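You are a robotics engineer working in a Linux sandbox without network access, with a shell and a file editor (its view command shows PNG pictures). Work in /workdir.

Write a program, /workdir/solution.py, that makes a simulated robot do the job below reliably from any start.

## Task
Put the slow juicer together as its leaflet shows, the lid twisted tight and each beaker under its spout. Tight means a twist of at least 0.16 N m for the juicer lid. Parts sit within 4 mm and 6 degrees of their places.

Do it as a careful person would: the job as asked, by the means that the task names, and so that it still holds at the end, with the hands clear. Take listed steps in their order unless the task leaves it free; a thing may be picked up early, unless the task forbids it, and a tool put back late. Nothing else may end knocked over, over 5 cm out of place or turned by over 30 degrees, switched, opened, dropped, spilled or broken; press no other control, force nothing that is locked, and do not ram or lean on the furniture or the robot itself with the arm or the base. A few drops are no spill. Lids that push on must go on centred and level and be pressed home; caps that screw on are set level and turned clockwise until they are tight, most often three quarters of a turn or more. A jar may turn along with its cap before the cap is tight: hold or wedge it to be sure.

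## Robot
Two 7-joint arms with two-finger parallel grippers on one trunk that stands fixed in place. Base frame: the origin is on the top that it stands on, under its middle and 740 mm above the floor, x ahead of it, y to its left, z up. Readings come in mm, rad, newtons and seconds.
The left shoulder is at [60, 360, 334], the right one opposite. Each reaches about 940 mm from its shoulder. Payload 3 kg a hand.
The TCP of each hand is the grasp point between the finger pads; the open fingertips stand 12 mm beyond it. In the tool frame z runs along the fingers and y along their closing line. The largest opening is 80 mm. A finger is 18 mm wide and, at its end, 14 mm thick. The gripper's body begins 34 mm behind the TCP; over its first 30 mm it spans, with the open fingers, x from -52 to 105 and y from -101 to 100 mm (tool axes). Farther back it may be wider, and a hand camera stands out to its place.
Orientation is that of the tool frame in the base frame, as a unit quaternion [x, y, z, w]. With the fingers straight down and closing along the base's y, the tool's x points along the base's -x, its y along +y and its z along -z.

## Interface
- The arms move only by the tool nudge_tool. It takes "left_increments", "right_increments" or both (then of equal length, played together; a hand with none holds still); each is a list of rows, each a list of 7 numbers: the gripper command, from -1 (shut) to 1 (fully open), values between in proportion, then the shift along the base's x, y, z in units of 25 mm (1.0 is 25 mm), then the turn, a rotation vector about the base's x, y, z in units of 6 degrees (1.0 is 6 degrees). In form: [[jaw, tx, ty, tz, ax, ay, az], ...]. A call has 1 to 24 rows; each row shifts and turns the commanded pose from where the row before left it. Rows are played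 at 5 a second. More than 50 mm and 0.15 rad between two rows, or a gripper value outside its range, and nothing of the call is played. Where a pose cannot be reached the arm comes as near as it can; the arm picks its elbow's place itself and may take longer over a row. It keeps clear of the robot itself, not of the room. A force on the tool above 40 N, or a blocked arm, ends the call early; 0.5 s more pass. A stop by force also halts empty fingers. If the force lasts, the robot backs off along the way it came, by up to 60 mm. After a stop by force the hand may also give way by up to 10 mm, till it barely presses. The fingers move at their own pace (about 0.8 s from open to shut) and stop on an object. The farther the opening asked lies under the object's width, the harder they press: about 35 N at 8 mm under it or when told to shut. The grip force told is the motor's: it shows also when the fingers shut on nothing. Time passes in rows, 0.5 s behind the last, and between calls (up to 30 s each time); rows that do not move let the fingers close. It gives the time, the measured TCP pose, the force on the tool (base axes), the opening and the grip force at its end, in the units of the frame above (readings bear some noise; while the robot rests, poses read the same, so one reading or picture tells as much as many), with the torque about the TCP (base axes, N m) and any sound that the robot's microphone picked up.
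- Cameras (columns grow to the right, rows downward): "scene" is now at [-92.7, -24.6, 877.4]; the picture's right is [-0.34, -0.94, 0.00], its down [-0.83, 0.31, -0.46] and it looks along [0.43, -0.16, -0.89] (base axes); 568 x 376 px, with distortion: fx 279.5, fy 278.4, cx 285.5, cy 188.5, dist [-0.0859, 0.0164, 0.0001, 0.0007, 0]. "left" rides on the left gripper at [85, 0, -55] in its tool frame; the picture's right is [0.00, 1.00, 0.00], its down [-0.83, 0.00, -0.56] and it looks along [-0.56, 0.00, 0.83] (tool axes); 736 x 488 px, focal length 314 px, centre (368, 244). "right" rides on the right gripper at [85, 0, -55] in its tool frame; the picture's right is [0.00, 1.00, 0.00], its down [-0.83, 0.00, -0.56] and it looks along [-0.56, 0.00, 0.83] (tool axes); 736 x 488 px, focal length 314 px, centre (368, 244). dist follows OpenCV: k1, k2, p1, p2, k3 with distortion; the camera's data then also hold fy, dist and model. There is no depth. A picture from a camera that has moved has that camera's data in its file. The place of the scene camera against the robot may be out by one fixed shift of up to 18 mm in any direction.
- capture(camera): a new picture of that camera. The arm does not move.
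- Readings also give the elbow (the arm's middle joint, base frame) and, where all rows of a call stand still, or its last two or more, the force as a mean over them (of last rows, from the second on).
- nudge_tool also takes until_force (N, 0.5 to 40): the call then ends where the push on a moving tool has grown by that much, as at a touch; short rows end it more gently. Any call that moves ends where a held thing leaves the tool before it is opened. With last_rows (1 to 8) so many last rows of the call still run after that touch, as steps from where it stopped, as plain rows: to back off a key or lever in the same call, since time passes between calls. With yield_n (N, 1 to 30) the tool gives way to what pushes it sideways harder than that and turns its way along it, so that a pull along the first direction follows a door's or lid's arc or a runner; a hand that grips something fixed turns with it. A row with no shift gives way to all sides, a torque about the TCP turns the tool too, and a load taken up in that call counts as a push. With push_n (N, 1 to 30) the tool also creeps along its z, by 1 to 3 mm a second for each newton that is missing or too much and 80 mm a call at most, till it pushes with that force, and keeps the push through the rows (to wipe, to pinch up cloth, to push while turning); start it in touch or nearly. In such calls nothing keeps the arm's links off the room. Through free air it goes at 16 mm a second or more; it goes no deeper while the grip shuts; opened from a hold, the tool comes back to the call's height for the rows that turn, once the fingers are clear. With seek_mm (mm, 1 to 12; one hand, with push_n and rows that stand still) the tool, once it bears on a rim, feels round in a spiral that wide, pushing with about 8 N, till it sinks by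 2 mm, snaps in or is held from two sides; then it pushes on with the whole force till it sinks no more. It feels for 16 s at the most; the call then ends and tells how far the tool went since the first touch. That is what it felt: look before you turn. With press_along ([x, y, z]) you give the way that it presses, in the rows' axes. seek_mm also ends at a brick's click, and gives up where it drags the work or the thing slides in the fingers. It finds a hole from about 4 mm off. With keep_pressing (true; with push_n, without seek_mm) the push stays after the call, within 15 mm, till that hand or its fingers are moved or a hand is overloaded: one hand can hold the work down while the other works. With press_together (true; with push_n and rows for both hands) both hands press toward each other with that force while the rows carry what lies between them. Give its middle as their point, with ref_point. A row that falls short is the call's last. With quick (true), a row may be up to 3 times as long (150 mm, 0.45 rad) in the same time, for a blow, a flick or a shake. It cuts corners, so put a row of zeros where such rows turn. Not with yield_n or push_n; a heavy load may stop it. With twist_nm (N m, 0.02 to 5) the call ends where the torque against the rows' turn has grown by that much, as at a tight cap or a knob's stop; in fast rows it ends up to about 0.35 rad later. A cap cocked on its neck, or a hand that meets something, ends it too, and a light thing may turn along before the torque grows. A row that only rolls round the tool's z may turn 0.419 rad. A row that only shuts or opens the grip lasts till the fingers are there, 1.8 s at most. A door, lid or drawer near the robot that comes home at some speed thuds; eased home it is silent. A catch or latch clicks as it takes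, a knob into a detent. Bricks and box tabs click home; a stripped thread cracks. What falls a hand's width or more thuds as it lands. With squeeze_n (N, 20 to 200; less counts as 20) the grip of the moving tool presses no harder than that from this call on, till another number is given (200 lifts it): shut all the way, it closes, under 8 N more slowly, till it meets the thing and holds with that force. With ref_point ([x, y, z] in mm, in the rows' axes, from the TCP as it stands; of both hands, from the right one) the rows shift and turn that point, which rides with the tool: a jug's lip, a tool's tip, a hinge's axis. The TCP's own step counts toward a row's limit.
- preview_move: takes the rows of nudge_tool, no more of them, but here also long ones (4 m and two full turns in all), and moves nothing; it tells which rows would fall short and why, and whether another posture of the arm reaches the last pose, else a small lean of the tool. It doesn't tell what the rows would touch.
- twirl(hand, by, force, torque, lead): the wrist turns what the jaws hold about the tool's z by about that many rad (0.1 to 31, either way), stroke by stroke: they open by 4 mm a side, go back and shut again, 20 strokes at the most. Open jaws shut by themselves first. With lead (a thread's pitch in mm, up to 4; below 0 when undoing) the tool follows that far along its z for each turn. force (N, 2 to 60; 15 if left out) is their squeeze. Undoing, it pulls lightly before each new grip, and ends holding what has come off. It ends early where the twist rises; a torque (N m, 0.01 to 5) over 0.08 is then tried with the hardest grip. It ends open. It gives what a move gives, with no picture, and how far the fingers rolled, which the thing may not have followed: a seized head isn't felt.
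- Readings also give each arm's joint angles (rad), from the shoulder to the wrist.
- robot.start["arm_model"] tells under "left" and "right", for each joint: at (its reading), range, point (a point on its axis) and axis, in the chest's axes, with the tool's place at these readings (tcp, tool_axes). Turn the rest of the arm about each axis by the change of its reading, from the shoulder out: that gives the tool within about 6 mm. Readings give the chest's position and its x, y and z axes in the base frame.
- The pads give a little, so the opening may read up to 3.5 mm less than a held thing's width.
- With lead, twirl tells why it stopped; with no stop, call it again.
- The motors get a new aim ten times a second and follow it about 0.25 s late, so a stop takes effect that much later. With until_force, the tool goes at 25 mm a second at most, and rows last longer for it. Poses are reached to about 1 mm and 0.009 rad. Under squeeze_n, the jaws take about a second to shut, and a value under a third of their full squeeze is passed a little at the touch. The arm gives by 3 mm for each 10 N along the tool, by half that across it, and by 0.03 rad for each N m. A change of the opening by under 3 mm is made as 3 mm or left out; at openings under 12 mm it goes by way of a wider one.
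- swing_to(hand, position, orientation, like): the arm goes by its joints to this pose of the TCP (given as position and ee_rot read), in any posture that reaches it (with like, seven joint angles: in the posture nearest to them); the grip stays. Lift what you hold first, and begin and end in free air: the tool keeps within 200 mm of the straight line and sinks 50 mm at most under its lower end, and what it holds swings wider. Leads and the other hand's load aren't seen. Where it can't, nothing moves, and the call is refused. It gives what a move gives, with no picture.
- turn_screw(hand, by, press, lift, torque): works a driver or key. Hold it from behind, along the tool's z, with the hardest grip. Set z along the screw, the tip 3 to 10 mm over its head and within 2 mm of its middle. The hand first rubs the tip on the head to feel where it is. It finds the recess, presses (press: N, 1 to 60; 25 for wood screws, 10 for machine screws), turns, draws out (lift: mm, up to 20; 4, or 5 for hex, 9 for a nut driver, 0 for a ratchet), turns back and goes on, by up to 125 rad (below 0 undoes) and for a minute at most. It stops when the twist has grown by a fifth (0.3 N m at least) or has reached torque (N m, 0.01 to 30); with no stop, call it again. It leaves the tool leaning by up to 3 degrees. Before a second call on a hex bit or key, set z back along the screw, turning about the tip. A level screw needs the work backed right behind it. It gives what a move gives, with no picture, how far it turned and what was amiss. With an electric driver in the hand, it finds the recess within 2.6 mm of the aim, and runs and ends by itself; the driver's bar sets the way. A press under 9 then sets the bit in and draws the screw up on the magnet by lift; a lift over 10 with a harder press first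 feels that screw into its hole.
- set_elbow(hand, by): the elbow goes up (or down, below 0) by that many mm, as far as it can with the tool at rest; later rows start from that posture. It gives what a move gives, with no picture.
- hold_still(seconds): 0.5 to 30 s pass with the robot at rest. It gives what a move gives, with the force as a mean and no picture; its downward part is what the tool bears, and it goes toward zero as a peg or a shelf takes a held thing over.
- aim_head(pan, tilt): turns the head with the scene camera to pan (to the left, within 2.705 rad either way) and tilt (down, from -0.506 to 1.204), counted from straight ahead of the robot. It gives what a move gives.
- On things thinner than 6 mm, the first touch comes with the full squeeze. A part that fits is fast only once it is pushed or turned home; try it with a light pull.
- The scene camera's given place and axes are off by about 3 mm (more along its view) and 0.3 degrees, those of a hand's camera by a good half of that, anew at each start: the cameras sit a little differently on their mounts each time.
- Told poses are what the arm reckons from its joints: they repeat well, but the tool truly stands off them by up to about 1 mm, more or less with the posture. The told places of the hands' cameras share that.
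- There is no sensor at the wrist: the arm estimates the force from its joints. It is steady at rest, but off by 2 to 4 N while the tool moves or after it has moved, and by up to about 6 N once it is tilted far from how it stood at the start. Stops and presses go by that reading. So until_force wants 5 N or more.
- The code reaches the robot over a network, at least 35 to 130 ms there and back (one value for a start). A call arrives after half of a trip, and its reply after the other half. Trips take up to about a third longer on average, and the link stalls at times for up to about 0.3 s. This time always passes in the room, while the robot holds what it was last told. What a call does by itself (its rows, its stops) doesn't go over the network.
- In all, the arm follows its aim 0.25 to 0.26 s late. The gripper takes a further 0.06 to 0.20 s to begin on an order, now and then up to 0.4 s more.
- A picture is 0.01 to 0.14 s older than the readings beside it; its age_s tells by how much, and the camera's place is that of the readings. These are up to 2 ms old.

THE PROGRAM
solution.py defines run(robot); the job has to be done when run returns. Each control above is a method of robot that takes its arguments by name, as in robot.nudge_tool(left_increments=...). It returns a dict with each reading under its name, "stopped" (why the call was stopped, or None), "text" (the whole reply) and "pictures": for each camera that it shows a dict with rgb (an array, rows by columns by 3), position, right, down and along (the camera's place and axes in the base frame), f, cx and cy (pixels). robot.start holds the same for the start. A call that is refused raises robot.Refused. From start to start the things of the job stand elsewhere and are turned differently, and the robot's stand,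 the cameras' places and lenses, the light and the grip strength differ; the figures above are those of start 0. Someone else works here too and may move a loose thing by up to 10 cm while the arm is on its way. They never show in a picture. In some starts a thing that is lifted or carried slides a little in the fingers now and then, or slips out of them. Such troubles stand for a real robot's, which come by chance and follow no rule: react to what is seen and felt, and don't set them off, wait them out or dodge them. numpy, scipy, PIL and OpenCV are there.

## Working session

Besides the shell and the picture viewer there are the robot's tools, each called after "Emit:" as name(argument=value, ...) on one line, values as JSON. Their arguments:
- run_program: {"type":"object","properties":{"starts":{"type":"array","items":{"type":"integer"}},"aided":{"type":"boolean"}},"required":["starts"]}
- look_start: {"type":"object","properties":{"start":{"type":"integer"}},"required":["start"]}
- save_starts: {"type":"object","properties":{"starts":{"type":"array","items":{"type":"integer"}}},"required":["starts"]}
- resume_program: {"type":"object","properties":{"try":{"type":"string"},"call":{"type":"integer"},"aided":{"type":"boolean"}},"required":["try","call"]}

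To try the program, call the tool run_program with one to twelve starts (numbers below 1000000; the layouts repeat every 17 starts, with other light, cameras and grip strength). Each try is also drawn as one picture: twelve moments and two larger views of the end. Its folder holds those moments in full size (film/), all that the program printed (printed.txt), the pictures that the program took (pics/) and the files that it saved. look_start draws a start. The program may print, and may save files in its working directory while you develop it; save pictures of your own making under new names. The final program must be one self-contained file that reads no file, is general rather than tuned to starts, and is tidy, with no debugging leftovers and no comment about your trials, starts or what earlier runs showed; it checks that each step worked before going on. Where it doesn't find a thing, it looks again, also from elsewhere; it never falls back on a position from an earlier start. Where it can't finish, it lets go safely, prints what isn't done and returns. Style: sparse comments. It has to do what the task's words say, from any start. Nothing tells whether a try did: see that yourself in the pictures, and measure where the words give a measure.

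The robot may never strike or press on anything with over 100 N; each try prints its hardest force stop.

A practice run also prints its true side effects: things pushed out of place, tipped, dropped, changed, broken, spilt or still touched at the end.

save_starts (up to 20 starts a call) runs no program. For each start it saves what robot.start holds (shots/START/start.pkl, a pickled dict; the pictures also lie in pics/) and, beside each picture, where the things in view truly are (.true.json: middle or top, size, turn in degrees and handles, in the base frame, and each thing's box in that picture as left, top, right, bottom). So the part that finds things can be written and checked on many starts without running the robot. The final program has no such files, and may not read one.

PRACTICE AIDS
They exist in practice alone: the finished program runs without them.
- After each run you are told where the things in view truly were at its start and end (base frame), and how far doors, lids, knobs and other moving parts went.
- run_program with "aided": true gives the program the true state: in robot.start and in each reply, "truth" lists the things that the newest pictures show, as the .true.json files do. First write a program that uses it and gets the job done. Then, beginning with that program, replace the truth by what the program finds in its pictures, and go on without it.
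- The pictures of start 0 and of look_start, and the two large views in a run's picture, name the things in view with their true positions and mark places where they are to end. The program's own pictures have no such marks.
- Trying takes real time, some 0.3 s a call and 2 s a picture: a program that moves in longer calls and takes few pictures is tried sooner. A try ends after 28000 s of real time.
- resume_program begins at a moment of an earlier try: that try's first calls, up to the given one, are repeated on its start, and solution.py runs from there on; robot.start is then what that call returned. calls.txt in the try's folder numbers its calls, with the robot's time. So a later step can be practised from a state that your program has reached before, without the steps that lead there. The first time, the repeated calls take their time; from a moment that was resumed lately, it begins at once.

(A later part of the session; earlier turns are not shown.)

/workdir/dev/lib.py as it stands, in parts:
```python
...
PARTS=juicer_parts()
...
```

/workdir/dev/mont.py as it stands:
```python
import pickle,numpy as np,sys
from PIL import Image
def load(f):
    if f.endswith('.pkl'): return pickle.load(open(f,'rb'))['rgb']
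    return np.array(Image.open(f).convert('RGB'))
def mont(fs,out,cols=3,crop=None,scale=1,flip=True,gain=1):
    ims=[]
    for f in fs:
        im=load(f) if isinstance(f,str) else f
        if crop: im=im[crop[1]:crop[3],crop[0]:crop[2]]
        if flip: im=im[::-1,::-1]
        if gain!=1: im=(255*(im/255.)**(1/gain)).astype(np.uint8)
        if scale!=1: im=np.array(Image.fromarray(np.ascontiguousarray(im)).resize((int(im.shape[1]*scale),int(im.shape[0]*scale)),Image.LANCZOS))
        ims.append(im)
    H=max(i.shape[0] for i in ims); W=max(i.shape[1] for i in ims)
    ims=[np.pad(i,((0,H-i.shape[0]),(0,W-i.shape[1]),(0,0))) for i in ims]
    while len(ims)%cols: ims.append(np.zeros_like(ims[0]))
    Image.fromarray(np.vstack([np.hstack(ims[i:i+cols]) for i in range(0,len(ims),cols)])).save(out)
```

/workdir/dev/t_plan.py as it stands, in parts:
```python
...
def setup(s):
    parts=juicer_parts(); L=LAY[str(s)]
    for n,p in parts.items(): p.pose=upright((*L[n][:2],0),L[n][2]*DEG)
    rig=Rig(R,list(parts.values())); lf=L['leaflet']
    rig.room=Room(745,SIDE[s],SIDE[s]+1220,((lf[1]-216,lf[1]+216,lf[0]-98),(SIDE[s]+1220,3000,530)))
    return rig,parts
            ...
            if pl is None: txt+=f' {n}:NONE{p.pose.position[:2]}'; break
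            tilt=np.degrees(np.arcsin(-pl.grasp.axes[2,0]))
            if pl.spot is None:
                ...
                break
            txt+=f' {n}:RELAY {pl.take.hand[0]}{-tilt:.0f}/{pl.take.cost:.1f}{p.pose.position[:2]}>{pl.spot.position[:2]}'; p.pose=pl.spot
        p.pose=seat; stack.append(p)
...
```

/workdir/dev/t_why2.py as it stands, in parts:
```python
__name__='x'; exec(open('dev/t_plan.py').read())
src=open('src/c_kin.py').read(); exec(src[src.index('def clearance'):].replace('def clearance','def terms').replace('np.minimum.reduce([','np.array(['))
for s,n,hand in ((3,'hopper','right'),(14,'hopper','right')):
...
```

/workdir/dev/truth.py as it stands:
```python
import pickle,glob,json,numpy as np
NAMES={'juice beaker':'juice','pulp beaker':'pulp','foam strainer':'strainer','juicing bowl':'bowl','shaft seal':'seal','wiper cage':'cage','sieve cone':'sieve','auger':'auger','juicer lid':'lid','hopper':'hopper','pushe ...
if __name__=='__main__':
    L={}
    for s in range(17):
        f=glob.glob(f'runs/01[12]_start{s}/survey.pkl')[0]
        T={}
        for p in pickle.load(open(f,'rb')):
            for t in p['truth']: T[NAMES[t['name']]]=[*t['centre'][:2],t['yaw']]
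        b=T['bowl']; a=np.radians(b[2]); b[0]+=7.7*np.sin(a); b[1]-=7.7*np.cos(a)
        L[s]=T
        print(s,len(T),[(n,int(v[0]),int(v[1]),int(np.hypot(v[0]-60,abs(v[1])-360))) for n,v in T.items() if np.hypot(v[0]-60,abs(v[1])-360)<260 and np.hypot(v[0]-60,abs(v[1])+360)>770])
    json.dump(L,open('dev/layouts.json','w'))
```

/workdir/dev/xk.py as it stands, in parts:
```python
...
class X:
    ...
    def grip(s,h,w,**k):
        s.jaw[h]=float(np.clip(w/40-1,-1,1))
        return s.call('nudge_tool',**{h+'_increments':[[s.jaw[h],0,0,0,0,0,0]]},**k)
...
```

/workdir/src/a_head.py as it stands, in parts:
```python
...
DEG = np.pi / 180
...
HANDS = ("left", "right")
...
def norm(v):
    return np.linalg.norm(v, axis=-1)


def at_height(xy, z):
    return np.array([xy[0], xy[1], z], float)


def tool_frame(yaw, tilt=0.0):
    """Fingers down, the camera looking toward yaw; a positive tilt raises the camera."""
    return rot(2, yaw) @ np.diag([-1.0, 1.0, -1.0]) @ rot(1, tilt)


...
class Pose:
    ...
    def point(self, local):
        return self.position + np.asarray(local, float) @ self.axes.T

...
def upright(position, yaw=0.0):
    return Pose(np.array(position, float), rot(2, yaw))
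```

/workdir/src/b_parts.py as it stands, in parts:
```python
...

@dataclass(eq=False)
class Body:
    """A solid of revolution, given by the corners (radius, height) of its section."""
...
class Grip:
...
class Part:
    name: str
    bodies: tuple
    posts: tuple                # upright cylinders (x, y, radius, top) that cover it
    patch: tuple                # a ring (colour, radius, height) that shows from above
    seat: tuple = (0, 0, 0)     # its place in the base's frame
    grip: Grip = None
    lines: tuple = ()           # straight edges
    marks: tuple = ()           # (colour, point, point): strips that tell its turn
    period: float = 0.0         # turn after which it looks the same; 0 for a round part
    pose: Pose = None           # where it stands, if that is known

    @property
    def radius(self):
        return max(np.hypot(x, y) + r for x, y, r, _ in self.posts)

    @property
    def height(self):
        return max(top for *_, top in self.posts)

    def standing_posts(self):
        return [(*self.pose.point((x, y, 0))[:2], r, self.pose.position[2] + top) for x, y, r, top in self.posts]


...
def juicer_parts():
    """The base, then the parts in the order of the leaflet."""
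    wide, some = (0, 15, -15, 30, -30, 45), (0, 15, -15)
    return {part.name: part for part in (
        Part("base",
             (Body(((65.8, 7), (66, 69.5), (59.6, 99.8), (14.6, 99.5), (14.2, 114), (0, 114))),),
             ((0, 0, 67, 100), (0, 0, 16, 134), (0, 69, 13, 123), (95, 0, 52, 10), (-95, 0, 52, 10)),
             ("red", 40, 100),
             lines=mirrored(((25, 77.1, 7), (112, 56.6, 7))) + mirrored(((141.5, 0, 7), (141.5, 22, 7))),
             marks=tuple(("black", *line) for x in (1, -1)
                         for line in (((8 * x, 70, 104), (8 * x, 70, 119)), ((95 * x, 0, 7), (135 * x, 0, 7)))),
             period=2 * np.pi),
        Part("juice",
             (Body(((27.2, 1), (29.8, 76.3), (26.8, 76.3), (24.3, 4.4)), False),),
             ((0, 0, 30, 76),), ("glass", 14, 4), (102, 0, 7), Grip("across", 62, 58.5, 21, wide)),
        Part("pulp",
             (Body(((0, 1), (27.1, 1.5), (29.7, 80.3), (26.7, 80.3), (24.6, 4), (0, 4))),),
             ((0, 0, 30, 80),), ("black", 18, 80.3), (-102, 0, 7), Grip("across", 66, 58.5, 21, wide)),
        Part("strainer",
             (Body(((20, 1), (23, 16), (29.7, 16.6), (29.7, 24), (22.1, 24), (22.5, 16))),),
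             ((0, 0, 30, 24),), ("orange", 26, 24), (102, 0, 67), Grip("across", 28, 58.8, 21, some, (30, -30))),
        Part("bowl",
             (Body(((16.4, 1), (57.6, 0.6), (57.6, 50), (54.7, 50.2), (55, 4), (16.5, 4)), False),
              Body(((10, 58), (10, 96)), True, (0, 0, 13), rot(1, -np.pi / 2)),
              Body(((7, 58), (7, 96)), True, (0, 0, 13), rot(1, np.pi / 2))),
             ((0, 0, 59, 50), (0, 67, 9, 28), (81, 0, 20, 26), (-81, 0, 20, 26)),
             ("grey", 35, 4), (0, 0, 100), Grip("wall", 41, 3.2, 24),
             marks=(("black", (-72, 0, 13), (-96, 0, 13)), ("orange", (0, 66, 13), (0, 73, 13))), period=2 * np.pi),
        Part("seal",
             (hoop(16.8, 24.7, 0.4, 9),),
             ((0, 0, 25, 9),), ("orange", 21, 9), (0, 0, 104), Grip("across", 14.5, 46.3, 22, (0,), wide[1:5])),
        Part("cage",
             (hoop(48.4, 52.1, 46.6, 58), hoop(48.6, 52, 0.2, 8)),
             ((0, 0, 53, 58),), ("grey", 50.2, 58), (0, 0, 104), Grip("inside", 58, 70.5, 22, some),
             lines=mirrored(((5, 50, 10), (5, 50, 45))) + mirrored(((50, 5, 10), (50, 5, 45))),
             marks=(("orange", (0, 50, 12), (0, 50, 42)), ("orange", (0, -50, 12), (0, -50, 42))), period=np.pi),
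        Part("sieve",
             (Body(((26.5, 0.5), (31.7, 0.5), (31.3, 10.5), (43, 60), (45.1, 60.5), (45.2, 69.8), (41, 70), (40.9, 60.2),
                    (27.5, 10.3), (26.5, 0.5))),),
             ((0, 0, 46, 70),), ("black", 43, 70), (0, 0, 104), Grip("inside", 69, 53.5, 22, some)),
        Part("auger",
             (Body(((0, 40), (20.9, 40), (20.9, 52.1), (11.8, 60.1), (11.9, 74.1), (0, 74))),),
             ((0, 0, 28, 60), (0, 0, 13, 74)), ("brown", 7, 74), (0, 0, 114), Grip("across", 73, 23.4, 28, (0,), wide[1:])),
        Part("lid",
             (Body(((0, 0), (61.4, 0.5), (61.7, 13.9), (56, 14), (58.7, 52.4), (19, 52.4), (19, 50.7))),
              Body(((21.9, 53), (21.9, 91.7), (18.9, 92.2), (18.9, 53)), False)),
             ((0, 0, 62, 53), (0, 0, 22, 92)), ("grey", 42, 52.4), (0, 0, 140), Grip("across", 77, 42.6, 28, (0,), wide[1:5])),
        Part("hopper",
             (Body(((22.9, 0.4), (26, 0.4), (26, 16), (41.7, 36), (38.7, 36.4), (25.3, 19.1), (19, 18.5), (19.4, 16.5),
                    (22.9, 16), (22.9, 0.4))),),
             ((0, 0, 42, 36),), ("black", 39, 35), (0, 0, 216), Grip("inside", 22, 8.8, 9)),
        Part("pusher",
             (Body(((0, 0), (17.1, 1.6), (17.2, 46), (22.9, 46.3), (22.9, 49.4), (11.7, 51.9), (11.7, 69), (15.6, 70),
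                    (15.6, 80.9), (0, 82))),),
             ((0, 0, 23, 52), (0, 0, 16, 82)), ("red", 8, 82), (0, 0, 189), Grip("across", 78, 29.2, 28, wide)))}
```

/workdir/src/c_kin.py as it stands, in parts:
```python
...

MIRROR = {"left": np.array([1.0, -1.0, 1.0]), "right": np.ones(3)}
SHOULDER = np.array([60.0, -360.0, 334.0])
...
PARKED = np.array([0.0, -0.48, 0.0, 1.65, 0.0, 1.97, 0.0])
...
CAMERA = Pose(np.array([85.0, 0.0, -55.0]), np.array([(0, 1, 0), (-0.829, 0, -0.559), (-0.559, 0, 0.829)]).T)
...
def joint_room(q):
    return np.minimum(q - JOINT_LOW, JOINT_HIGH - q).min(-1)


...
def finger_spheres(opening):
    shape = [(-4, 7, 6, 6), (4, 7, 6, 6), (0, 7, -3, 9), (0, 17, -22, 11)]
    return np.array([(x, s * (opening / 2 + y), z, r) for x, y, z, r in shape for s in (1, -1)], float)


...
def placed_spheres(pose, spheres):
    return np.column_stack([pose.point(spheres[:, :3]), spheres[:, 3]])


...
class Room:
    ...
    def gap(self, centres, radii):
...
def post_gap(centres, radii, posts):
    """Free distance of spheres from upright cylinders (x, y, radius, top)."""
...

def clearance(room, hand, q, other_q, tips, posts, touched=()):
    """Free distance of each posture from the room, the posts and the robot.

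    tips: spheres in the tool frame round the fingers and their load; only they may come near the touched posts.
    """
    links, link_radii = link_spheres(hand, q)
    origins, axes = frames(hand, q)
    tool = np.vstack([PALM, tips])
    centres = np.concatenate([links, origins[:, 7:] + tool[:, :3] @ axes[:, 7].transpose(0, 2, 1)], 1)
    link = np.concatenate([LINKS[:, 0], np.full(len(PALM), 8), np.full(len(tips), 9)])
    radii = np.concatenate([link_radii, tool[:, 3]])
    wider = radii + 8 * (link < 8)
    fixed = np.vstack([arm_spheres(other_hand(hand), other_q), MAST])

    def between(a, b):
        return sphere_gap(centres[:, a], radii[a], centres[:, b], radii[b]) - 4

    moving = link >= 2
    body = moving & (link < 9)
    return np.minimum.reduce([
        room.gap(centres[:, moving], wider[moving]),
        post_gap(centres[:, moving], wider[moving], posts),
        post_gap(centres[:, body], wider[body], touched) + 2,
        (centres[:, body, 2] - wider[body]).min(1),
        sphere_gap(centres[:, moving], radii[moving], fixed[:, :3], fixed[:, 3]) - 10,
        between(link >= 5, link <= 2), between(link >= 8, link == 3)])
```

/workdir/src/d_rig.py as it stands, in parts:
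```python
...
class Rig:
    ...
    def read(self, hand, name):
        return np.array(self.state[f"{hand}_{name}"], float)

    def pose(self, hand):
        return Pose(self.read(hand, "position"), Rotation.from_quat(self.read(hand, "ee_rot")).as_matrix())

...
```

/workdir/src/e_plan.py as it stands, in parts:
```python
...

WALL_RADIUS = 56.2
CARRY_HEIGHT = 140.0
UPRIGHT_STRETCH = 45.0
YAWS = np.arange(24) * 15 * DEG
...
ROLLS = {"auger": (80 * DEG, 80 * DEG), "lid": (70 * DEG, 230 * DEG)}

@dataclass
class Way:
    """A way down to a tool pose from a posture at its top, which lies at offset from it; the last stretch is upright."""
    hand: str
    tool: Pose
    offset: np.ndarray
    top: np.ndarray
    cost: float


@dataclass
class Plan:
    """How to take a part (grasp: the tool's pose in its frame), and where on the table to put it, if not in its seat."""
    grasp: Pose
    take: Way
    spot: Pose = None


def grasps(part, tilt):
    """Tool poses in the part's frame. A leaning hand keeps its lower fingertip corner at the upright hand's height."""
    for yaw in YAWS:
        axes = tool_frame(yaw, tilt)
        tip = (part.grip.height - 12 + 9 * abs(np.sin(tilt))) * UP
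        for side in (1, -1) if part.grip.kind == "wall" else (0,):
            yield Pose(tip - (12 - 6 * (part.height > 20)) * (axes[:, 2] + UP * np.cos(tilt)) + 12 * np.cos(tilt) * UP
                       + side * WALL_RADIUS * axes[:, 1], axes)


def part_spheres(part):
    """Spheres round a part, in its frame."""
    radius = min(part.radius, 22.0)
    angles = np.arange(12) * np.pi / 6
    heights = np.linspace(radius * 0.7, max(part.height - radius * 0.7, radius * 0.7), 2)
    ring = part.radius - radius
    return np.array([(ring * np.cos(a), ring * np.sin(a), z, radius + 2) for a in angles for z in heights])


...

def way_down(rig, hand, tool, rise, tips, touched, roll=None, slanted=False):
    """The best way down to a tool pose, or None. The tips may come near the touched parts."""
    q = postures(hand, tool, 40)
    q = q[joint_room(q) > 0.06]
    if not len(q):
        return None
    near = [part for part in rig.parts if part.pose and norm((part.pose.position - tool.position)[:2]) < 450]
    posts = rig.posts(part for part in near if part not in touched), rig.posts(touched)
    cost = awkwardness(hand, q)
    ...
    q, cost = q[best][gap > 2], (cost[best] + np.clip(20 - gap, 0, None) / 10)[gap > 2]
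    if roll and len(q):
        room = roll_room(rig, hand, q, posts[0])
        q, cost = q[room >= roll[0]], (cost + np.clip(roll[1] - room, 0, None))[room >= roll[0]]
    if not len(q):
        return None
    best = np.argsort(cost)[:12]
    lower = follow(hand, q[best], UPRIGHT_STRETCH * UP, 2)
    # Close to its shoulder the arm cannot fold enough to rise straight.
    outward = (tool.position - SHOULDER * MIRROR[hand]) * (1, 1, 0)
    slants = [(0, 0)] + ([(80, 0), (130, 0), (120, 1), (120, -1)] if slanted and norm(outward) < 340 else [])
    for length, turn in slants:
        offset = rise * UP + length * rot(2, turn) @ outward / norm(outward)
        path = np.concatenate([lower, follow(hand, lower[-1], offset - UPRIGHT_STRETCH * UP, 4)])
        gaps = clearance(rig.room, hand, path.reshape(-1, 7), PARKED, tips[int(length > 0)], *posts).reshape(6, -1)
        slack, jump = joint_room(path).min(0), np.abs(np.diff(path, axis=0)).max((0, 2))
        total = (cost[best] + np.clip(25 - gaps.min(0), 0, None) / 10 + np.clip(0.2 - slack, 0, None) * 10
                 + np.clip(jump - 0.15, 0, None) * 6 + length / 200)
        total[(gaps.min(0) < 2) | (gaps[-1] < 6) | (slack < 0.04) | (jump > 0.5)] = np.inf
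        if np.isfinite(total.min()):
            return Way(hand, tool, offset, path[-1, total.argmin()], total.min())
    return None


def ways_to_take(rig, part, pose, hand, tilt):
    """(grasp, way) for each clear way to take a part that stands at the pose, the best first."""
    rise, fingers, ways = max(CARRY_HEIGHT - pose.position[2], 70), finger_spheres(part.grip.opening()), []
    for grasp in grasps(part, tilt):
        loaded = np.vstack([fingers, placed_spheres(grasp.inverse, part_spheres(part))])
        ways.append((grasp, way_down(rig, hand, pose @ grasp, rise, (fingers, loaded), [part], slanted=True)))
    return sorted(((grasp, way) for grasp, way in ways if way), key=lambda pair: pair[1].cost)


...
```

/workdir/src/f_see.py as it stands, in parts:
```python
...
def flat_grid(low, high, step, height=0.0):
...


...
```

```bash
cd /workdir && python - <<'E'
s=open('src/b_parts.py').read()
s=s.replace('Grip("inside", 22, 8.8, 9)','Grip("inside", 22, 8.8, 9, some, (25, -25))')
s=s.replace('Grip("inside", 58, 70.5, 22, some)','Grip("inside", 58, 70.5, 22, some, (30, -30))')
s=s.replace('Grip("inside", 69, 53.5, 22, some)','Grip("inside", 69, 53.5, 22, some, (30, -30))')
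open('src/b_parts.py','w').write(s)
E
cat > dev/t_why3.py <<'E'
__name__='x'; exec(open('dev/t_plan.py').read())
src=open('src/c_kin.py').read(); exec(src[src.index('def clearance'):].replace('def clearance','def terms').replace('np.minimum.reduce([','np.array(['))
src=open('src/e_plan.py').read(); src=src[src.index('def way_down'):src.index('def ways_to_take')]
src=src.replace("        if np.isfinite(total.min()):","""        T=terms(rig.room, hand, path.reshape(-1, 7), PARKED, tips[int(length > 0)], *posts).reshape(7,6,-1)
        sc=np.minimum.reduce([gaps.min(0)-2,(slack-.04)*200,(.5-jump)*100]); k=sc.argmax()
        LOG.append((round(sc[k],1),length,turn,T[:,:,k].min(0).round(),T[:,:,k].argmin(0),joint_room(path[:,k]),round(jump[k],2),path[0,k]))
        if np.isfinite(total.min()):""")
exec(src)
for s,n in ((3,'hopper'),(14,'hopper'),(1,'cage'),(7,'sieve'),(16,'strainer')):
    rig,parts=setup(s); p=parts[n]
    for m,o in list(parts.items())[1:]:
        if m==n: break
        o.pose=parts['base'].pose@upright(o.seat)
    for hand in HANDS:
      for tilt in (0,15,-15,30,-30,45):
        LOG=[]; w=ways_to_take(rig,p,p.pose,hand,tilt*DEG)
        if w: print(s,n,hand,tilt,'ok',len(w),round(w[0][1].cost,1),w[0][1].offset)
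        elif LOG: print(s,n,hand,tilt,*max(LOG,key=lambda l:l[0]))
E
python dev/t_why3.py
```

```text
3 hopper right 0 -10.7 0 0 [45. 41. 34. 29. 26. 25.] [2 0 0 0 0 0] [ 0.26  0.19  0.14  0.08  0.03 -0.01] 0.21 [ 0.02  0.4  -0.67  2.62 -2.25 -0.32 -0.91]
3 hopper right 15 ok 24 1.4 [  0.   0. 140.]
3 hopper right -15 ok 22 1.5 [  0.   0. 140.]
3 hopper right 30 ok 22 1.3 [  0.   0. 140.]
3 hopper right -30 ok 22 1.6 [  0.   0. 140.]
3 hopper right 45 ok 14 2.2 [  0.   0. 140.]
14 hopper left 15 ok 5 1.5 [  0.   0. 140.]
14 hopper left -15 ok 7 1.4 [  0.   0. 140.]
14 hopper left 30 ok 7 2.1 [  0.   0. 140.]
14 hopper left -30 ok 7 2.2 [  0.   0. 140.]
14 hopper left 45 ok 6 2.8 [  0.   0. 140.]
14 hopper right 0 -6.5 0 0 [44. 44. 39. 46. 34. 27.] [2 0 0 5 5 5] [0.21 0.23 0.23 0.12 0.01 0.01] 0.52 [-0.54  0.26  0.56  2.82  2.21 -0.17 -0.96]
14 hopper right 15 ok 8 3.7 [  0.   0. 140.]
14 hopper right -15 ok 7 4.0 [  0.   0. 140.]
14 hopper right 30 ok 9 2.1 [  0.   0. 140.]
14 hopper right -30 ok 10 2.2 [  0.   0. 140.]
14 hopper right 45 ok 11 2.2 [  0.   0. 140.]
1 cage left 0 -105.7 130 0 [ 21.  12.  41.  71.  97. 122.] [5 5 5 5 5 5] [-0.17 -0.49 -0.47 -0.43 -0.38 -0.32] 0.46 [ 0.08  0.04 -0.64  2.91 -3.03 -0.2  -0.95]
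1 cage left 15 -35.7 120 1 [16. 17. 13. 14. 19. 31.] [5 5 5 5 5 5] [ 0.17  0.1   0.04 -0.02 -0.08 -0.14] 0.18 [ 0.93  0.45 -1.35  2.86 -2.54 -0.4   1.58]
1 cage left -15 -34.5 120 1 [16. 18. 13. 14. 19. 32.] [5 5 5 5 5 5] [ 0.18  0.11  0.05 -0.01 -0.07 -0.13] 0.19 [ 0.91  0.43 -1.32  2.85 -2.59 -0.39 -1.5 ]
1 cage left 30 ok 1 4.4 [ 69.8  39.1 140. ]
1 cage left -30 -29.6 120 1 [ 8. 12. 18. 14. 17. 28.] [5 5 5 5 5 5] [ 0.03 -0.02 -0.04 -0.06 -0.08 -0.11] 0.12 [ 1.16  0.77 -1.27  2.78 -2.5  -0.54 -1.56]
1 cage left 45 ok 8 2.4 [  0.   0. 140.]
1 cage right 30 ok 1 1.9 [  0.   0. 140.]
1 cage right -30 ok 1 1.7 [  0.   0. 140.]
1 cage right 45 ok 2 1.9 [  0.   0. 140.]
7 sieve right 15 -44.1 120 -1 [12.  1.  1.  0.  8. 19.] [5 5 5 5 5 5] [ 0.14  0.06  0.   -0.06 -0.12 -0.18] 0.2 [ 0.25  0.43 -1.46  2.89 -2.59 -0.44  1.74]
7 sieve right -15 -43.1 120 -1 [13.  1.  1.  1.  9. 21.] [5 5 5 5 5 5] [ 0.15  0.07  0.01 -0.05 -0.12 -0.18] 0.21 [ 0.23  0.4  -1.43  2.88 -2.64 -0.43 -1.34]
7 sieve right 45 ok 8 3.0 [  0.   0. 140.]
16 strainer left 0 -79.7 130 0 [10. 13. 29. 39. 25.  1.] [5 5 5 4 4 4] [ 0.03 -0.21 -0.35 -0.36 -0.34 -0.31] 0.62 [ 1.66  0.11  0.11  3.01  2.72 -0.03  1.14]
16 strainer left -15 -40.7 0 0 [24. 29. 22.  5.  7.  3.] [5 5 5 5 5 5] [ 0.16  0.14  0.08  0.02 -0.06 -0.16] 0.46 [-0.93 -0.4   2.23  2.88 -2.39 -0.36 -1.01]
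16 strainer left 30 -50.3 120 -1 [ 16.  15.  31.  20.  -2. -30.] [5 5 5 4 4 4] [ 0.02 -0.03 -0.07 -0.11 -0.16 -0.21] 0.12 [-2.79 -0.69 -2.23  2.71  2.56 -0.56 -2.08]
16 strainer right -15 -16.0 0 0 [ 16.  11.   5.  -2.  -4. -14.] [4 4 4 4 4 4] [0.88 0.87 0.85 0.83 0.82 0.81] 0.08 [ 0.8   0.72  0.64  2.14 -1.04  0.31  0.42]
16 strainer right 30 -20.1 0 0 [ 10.   9.  13.  19.   4. -18.] [4 4 4 4 4 4] [0.68 0.66 0.62 0.58 0.53 0.49] 0.07 [0.98 0.64 0.59 2.19 0.84 0.1  1.38]
```

```bash
cd /workdir && python - <<'E'
s=open('src/b_parts.py').read()
a=s.index('@dataclass\nclass Grip'); b=s.index('@dataclass(eq=False)\nclass Part')
s=s[:a]+'''@dataclass
class Grip:
    kind: str                   # "across" the part or its wall, "inside" it, or "soft" across it
    height: float               # of the TCP
    width: float                # the opening that holds it
    spare: float                # change of the opening for going round it
    tilts: tuple = (0,)         # leans of the hand, in degrees
    radius: float = 0.0         # of the wall, for a grip on the wall

    def opening(self, spare=None):
        spare = self.spare if spare is None else min(spare, self.spare)
        return float(np.clip(self.width + (-spare if self.kind == "inside" else spare), 0, 80))


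'''+s[b:]
s=s.replace("    grip: Grip = None\n","    grips: tuple = ()           # the first is for seating it; the others only fetch it from a tight spot\n")
s=s.replace('wide, some = (0, 15, -15, 30, -30, 45), (0, 15, -15)','some, wide = (0, 15, -15), (0, 15, -15, 30, -30, 45)')
import re
rep={'Grip("across", 62, 58.5, 21, wide)':'\n             (Grip("across", 62, 58.5, 21, wide), Grip("across", 72, 3, 20, wide, 28.2))',
'Grip("across", 66, 58.5, 21, wide)':'\n             (Grip("across", 66, 58.5, 21, wide), Grip("across", 76, 3, 20, wide, 28.2))',
'Grip("across", 28, 58.8, 21, some, (30, -30))':'\n             (Grip("across", 28, 58.8, 21, some), Grip("across", 26, 7.6, 14, wide, 26))',
'Grip("wall", 41, 3.2, 24)':'(Grip("across", 41, 3.2, 24, some, 56.2), Grip("across", 44, 3.2, 24, wide, 56.2))',
'Grip("across", 14.5, 46.3, 22, (0,), wide[1:5])':'\n             (Grip("soft", 14.5, 46.3, 22), Grip("across", 14, 7, 10, wide, 20.7))',
'Grip("inside", 58, 70.5, 22, some, (30, -30))':'\n             (Grip("inside", 58, 70.5, 22, some), Grip("across", 58, 3.7, 22, wide, 50.2))',
'Grip("inside", 69, 53.5, 22, some, (30, -30))':'\n             (Grip("inside", 69, 53.5, 22, some), Grip("across", 71, 4.2, 22, wide, 43.1))',
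'Grip("across", 73, 23.4, 28, (0,), wide[1:])':'\n             (Grip("across", 73, 23.4, 28), Grip("across", 73, 23.4, 28, wide))',
'Grip("across", 77, 42.6, 28, (0,), wide[1:5])':'\n             (Grip("across", 77, 42.6, 28), Grip("across", 77, 42.6, 28, wide))',
'Grip("inside", 22, 8.8, 9, some, (25, -25))':'\n             (Grip("inside", 22, 8.8, 9, some), Grip("inside", 22, 8.8, 9, (30, -30)))',
'Grip("across", 78, 29.2, 28, wide)':'(Grip("across", 78, 29.2, 28, wide),)'}
for k,v in rep.items():
    assert k in s,k
    s=s.replace(' '+k,v if v[0]=='\n' else ' '+v)
open('src/b_parts.py','w').write(s)

s=open('src/e_plan.py').read()
a=s.index('@dataclass\nclass Plan'); b=s.index('def part_spheres')
s=s[:a]+'''@dataclass
class Grasp:
    grip: Grip
    tool: Pose                  # in the part's frame


@dataclass
class Plan:
    """How to take a part, and where on the table to put it if not in its seat."""
    grasp: Grasp
    take: Way
    spot: Pose = None


def grasps(grip, tilt):
    """A leaning hand keeps its lower fingertip corner as high as an upright one has its tips, and near the middle."""
    for yaw in YAWS:
        axes = tool_frame(yaw, tilt)
        corner = axes @ (-9 * np.sign(tilt), 0, 12)
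        middle = axes @ (-3 * np.sign(tilt), 0, 7)
        for side in (1, -1) if grip.radius else (0,):
            position = at_height(side * grip.radius * axes[:, 1] - middle, grip.height - 12 - corner[2])
            yield Grasp(grip, Pose(position, axes))


'''+s[b:]
s=s.replace("WALL_RADIUS = 56.2\n","")
s=s.replace('''    # Close to its shoulder the arm cannot fold enough to rise straight.
    outward = (tool.position - SHOULDER * MIRROR[hand]) * (1, 1, 0)
''','''    # Close to a shoulder there may be no way straight up.
    outward = min(((tool.position - SHOULDER * m) * (1, 1, 0) for m in MIRROR.values()), key=norm)
''')
s=s.replace("[(80, 0), (130, 0), (120, 1), (120, -1)]","[(100, 0), (130, 0.9), (130, -0.9)]")
a=s.index('def ways_to_take')
s=s[:a]+'''def best_first(pairs):
    return sorted((pair for pair in pairs if pair[1]), key=lambda pair: pair[1].cost)


def ways_to_take(rig, part, pose, hand, grip, tilt):
    """(grasp, way) for each clear way to take a part that stands at the pose."""
    rise, fingers, ways = max(CARRY_HEIGHT - pose.position[2], 70), finger_spheres(grip.opening()), []
    for grasp in grasps(grip, tilt):
        loaded = np.vstack([fingers, placed_spheres(grasp.tool.inverse, part_spheres(part))])
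        ways.append((grasp, way_down(rig, hand, pose @ grasp.tool, rise, (fingers, loaded), [part], slanted=True)))
    return best_first(ways)


def ways_to_seat(rig, part, hand, grasp, seat, stack):
    """(part's pose, way) for each clear way to bring a held part to its seat."""
    touched = [other for other in stack if not any(part.seat[:2]) or other.seat[:2] == part.seat[:2]]
    rise = max(other.pose.position[2] + other.height for other in stack) + 35 - seat.position[2]
    poses = [seat @ upright((0, 0, 0), yaw) for yaw in (np.arange(0, 6.2, part.period) if part.period else YAWS)]
    tips = [finger_spheres(grasp.grip.opening(10))]
    return best_first((pose, way_down(rig, hand, pose @ grasp.tool, rise, tips, touched, ROLLS.get(part.name)))
                      for pose in poses)


def ways_to_table(rig, part, hand, grasp, spot):
    poses = [spot @ upright((0, 0, 0), yaw) for yaw in YAWS]
    tips = [finger_spheres(grasp.grip.opening(10))]
    return best_first((pose, way_down(rig, hand, pose @ grasp.tool, CARRY_HEIGHT, tips, [])) for pose in poses)


def direct_plan(rig, part, pose, seat, stack):
    """The best plan that brings a part from a pose to its seat in one grip, and its cost."""
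    best, least = None, np.inf
    for tilt in np.array(part.grips[0].tilts) * DEG:
        for hand in HANDS:
            if least < 2.5 + 5 * abs(tilt):
                continue
            for grasp, take in ways_to_take(rig, part, pose, hand, part.grips[0], tilt)[:20 if part.period else 1]:
                for _, put in ways_to_seat(rig, part, hand, grasp, seat, stack)[:1]:
                    cost = take.cost + put.cost + 5 * abs(tilt)
                    if cost < least:
                        best, least = Plan(grasp, take), cost
    return best, least


def open_spots(rig, part, around):
    """Free places on the table, the roomy ones near a point first."""
    spots = flat_grid((180, rig.room.side + 120), (rig.room.front - 120, rig.room.edge - 80), 30, 10).reshape(-1, 1, 3)
    radius = np.array([part.radius])
    posts = rig.posts(other for other in rig.parts if other is not part)
    room = np.minimum(post_gap(spots, radius, posts), rig.room.gap(spots, radius))
    spots, worth = spots[:, 0] * (1, 1, 0), np.minimum(room, 70) - norm(spots[:, 0, :2] - around[:2]) / 8
    chosen = []
    for i in np.argsort(-worth):
        if room[i] > 22 and all(norm(spots[i] - other) > 90 for other in chosen):
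            chosen.append(spots[i])
    return chosen


def plan_move(rig, part, seat, stack):
    """A plan that seats the part, or else one that brings it to a better spot on the table."""
    best, least = direct_plan(rig, part, part.pose, seat, stack)
    if least < 8:
        return best
    takes = [(way.cost + 4 * abs(tilt) + 0.5 * i, grasp, way) for hand in HANDS for i, grip in enumerate(part.grips)
             for tilt in np.array(grip.tilts) * DEG
             for grasp, way in ways_to_take(rig, part, part.pose, hand, grip, tilt)[:1]]
    pose, part.pose = part.pose, None
    try:
        for spot in open_spots(rig, part, np.array([380.0, 0.0]))[:6] if takes else ():
            for cost, grasp, take in sorted(takes, key=lambda entry: entry[0])[:3]:
                for there, put in ways_to_table(rig, part, take.hand, grasp, Pose(spot))[:1]:
                    if cost + put.cost + 1 < least:
                        total = cost + put.cost + direct_plan(rig, part, there, seat, stack)[1]
                        best, least = min((best, least), (Plan(grasp, take, there), total), key=lambda pair: pair[1])
            if best and best.spot:
                break
    finally:
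        part.pose = pose
    return best
'''
open('src/e_plan.py','w').write(s)
s=open('dev/t_plan.py').read()
s=s.replace("pl.grasp.axes[2,0]","pl.grasp.tool.axes[2,0]").replace("RELAY {pl","RELAY g{p.grips.index(pl.grasp.grip)} {pl").replace("{pl.take.cost:.1f}{p.pose","{pl.take.cost:.1f}{pl.take.offset[:2].round()}{p.pose")
open('dev/t_plan.py','w').write(s)
E
python - <<'E'
exec(open('/workdir/dev/lib.py').read())
for t in (0,15,-15,30,45):
    g=next(grasps(PARTS['juice'].grips[0],t*DEG)); print(t,g.tool.position,[g.tool.point((x,0,12)) for x in (9,-9)], g.tool.point(CAMERA.position))
E
(python dev/t_plan.py 0 1 2 3 4 5 6 7 8 > /tmp/a.txt 2>&1 & python dev/t_plan.py 9 10 11 12 13 14 15 16 > /tmp/b.txt 2>&1; wait); cat /tmp/a.txt /tmp/b.txt
```

```text
0 [ 0.  0. 62.] [array([-9.,  0., 50.]), array([ 9.,  0., 50.])] [-85.   0. 117.]
15 [-1.09  0.   63.92] [array([-12.89,   0.  ,  54.66]), array([ 4.5,  0. , 50. ])] [-68.95   0.   139.05]
-15 [ 1.09  0.   63.92] [array([-4.5,  0. , 50. ]), array([12.89,  0.  , 54.66])] [-95.25   0.    95.05]
30 [ 0.9   0.   64.89] [array([-12.89,   0.  ,  59.  ]), array([ 2.7,  0. , 50. ])] [-45.21   0.   155.02]
45 [ 2.83  0.   64.85] [array([-12.02,   0.  ,  62.73]), array([ 0.71,  0.  , 50.  ])] [-18.38   0.   163.84]
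0 10s  strainer:r-15/2.6/2.1 seal:l0/4.3/2.4 sieve:l-15/1.4/0.7 auger:RELAY g1 r45/2.0[0. 0.][ 106. -511.]>[420.  46.] auger:l0/0.7/0.8
1 19s  pulp:l-15/2.1/0.6 cage:RELAY g1 r-30/1.2[0. 0.][201. 439.]>[360. 234.] cage:l0/1.9/0.4
2 13s  pulp:r-15/1.3/1.2 cage:r-15/2.0/0.6 pusher:l15/1.4/0.5
3 46s  juice:RELAY g0 r-15/1.0[0. 0.][133. 184.]>[300.  58.] juice:l15/0.7/4.0 strainer:RELAY g1 r15/2.1[109. -71.][221. 432.]>[300.  58.] strainer:l0/0.8/2.8 auger:RELAY g1 l-30/1.2[0. 0.][ 195. -393.]>[390.  28.] auger:l0/0.7/0.5 hopper:r15/1.5/0.5
4 12s  strainer:l15/1.9/1.0
5 20s  juice:RELAY g0 l0/0.5[0. 0.][445. 549.]>[ 450. -122.] juice:r0/0.6/1.8 pulp:l-15/1.4/0.9 hopper:l15/1.4/0.5
6 21s  pulp:l-15/3.7/1.3 seal:RELAY g1 r-15/2.8[ 13. -99.][ 96. 233.]>[390. -12.] seal:l0/0.9/2.5 sieve:l-15/1.8/0.8 auger:RELAY g1 r45/4.0[0. 0.][  85. -496.]>[390. -12.] auger:l0/0.7/0.9
7 15s  sieve:RELAY g1 r45/2.4[0. 0.][ 100. -499.]>[390. 106.] sieve:l0/0.6/0.7 pusher:l-15/1.9/0.5
8 19s  strainer:r-15/1.9/1.4 cage:r15/1.5/0.5 auger:RELAY g1 l-15/1.3[0. 0.][ 259. -431.]>[240.  86.] auger:l0/1.8/0.6
9 10s  pulp:l-15/1.9/0.8 pusher:l15/1.4/0.4
10 10s  strainer:r15/1.8/0.7
11 24s  strainer:l15/2.1/0.8 seal:RELAY g1 r-15/4.3[ 46. -89.][ 99. 243.]>[390.  16.] seal:l0/0.9/2.3 auger:RELAY g1 r30/0.6[0. 0.][ 277. -498.]>[390.  16.] auger:l0/0.7/0.7
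12 19s  strainer:r-15/1.9/2.1 sieve:l15/1.5/0.8 auger:RELAY g1 r-30/1.1[0. 0.][ 275. -476.]>[330.  44.] auger:l0/0.6/0.8
13 23s  pulp:RELAY g1 r0/1.2[0. 0.][244. 341.]>[300. -14.] pulp:l0/0.7/1.8 seal:r0/1.1/4.2 sieve:l-15/3.2/0.7 pusher:r15/2.3/0.4
14 15s  pulp:l30/1.4/1.1 strainer:r-15/1.1/0.7 hopper:l15/1.5/0.4
15 13s  seal:l0/3.3/2.4 cage:r15/1.5/0.5 sieve:l-15/2.0/0.7
16 11s  strainer:r-15/4.1/0.8 seal:l0/3.2/2.3 hopper:r0/5.0/0.3
```

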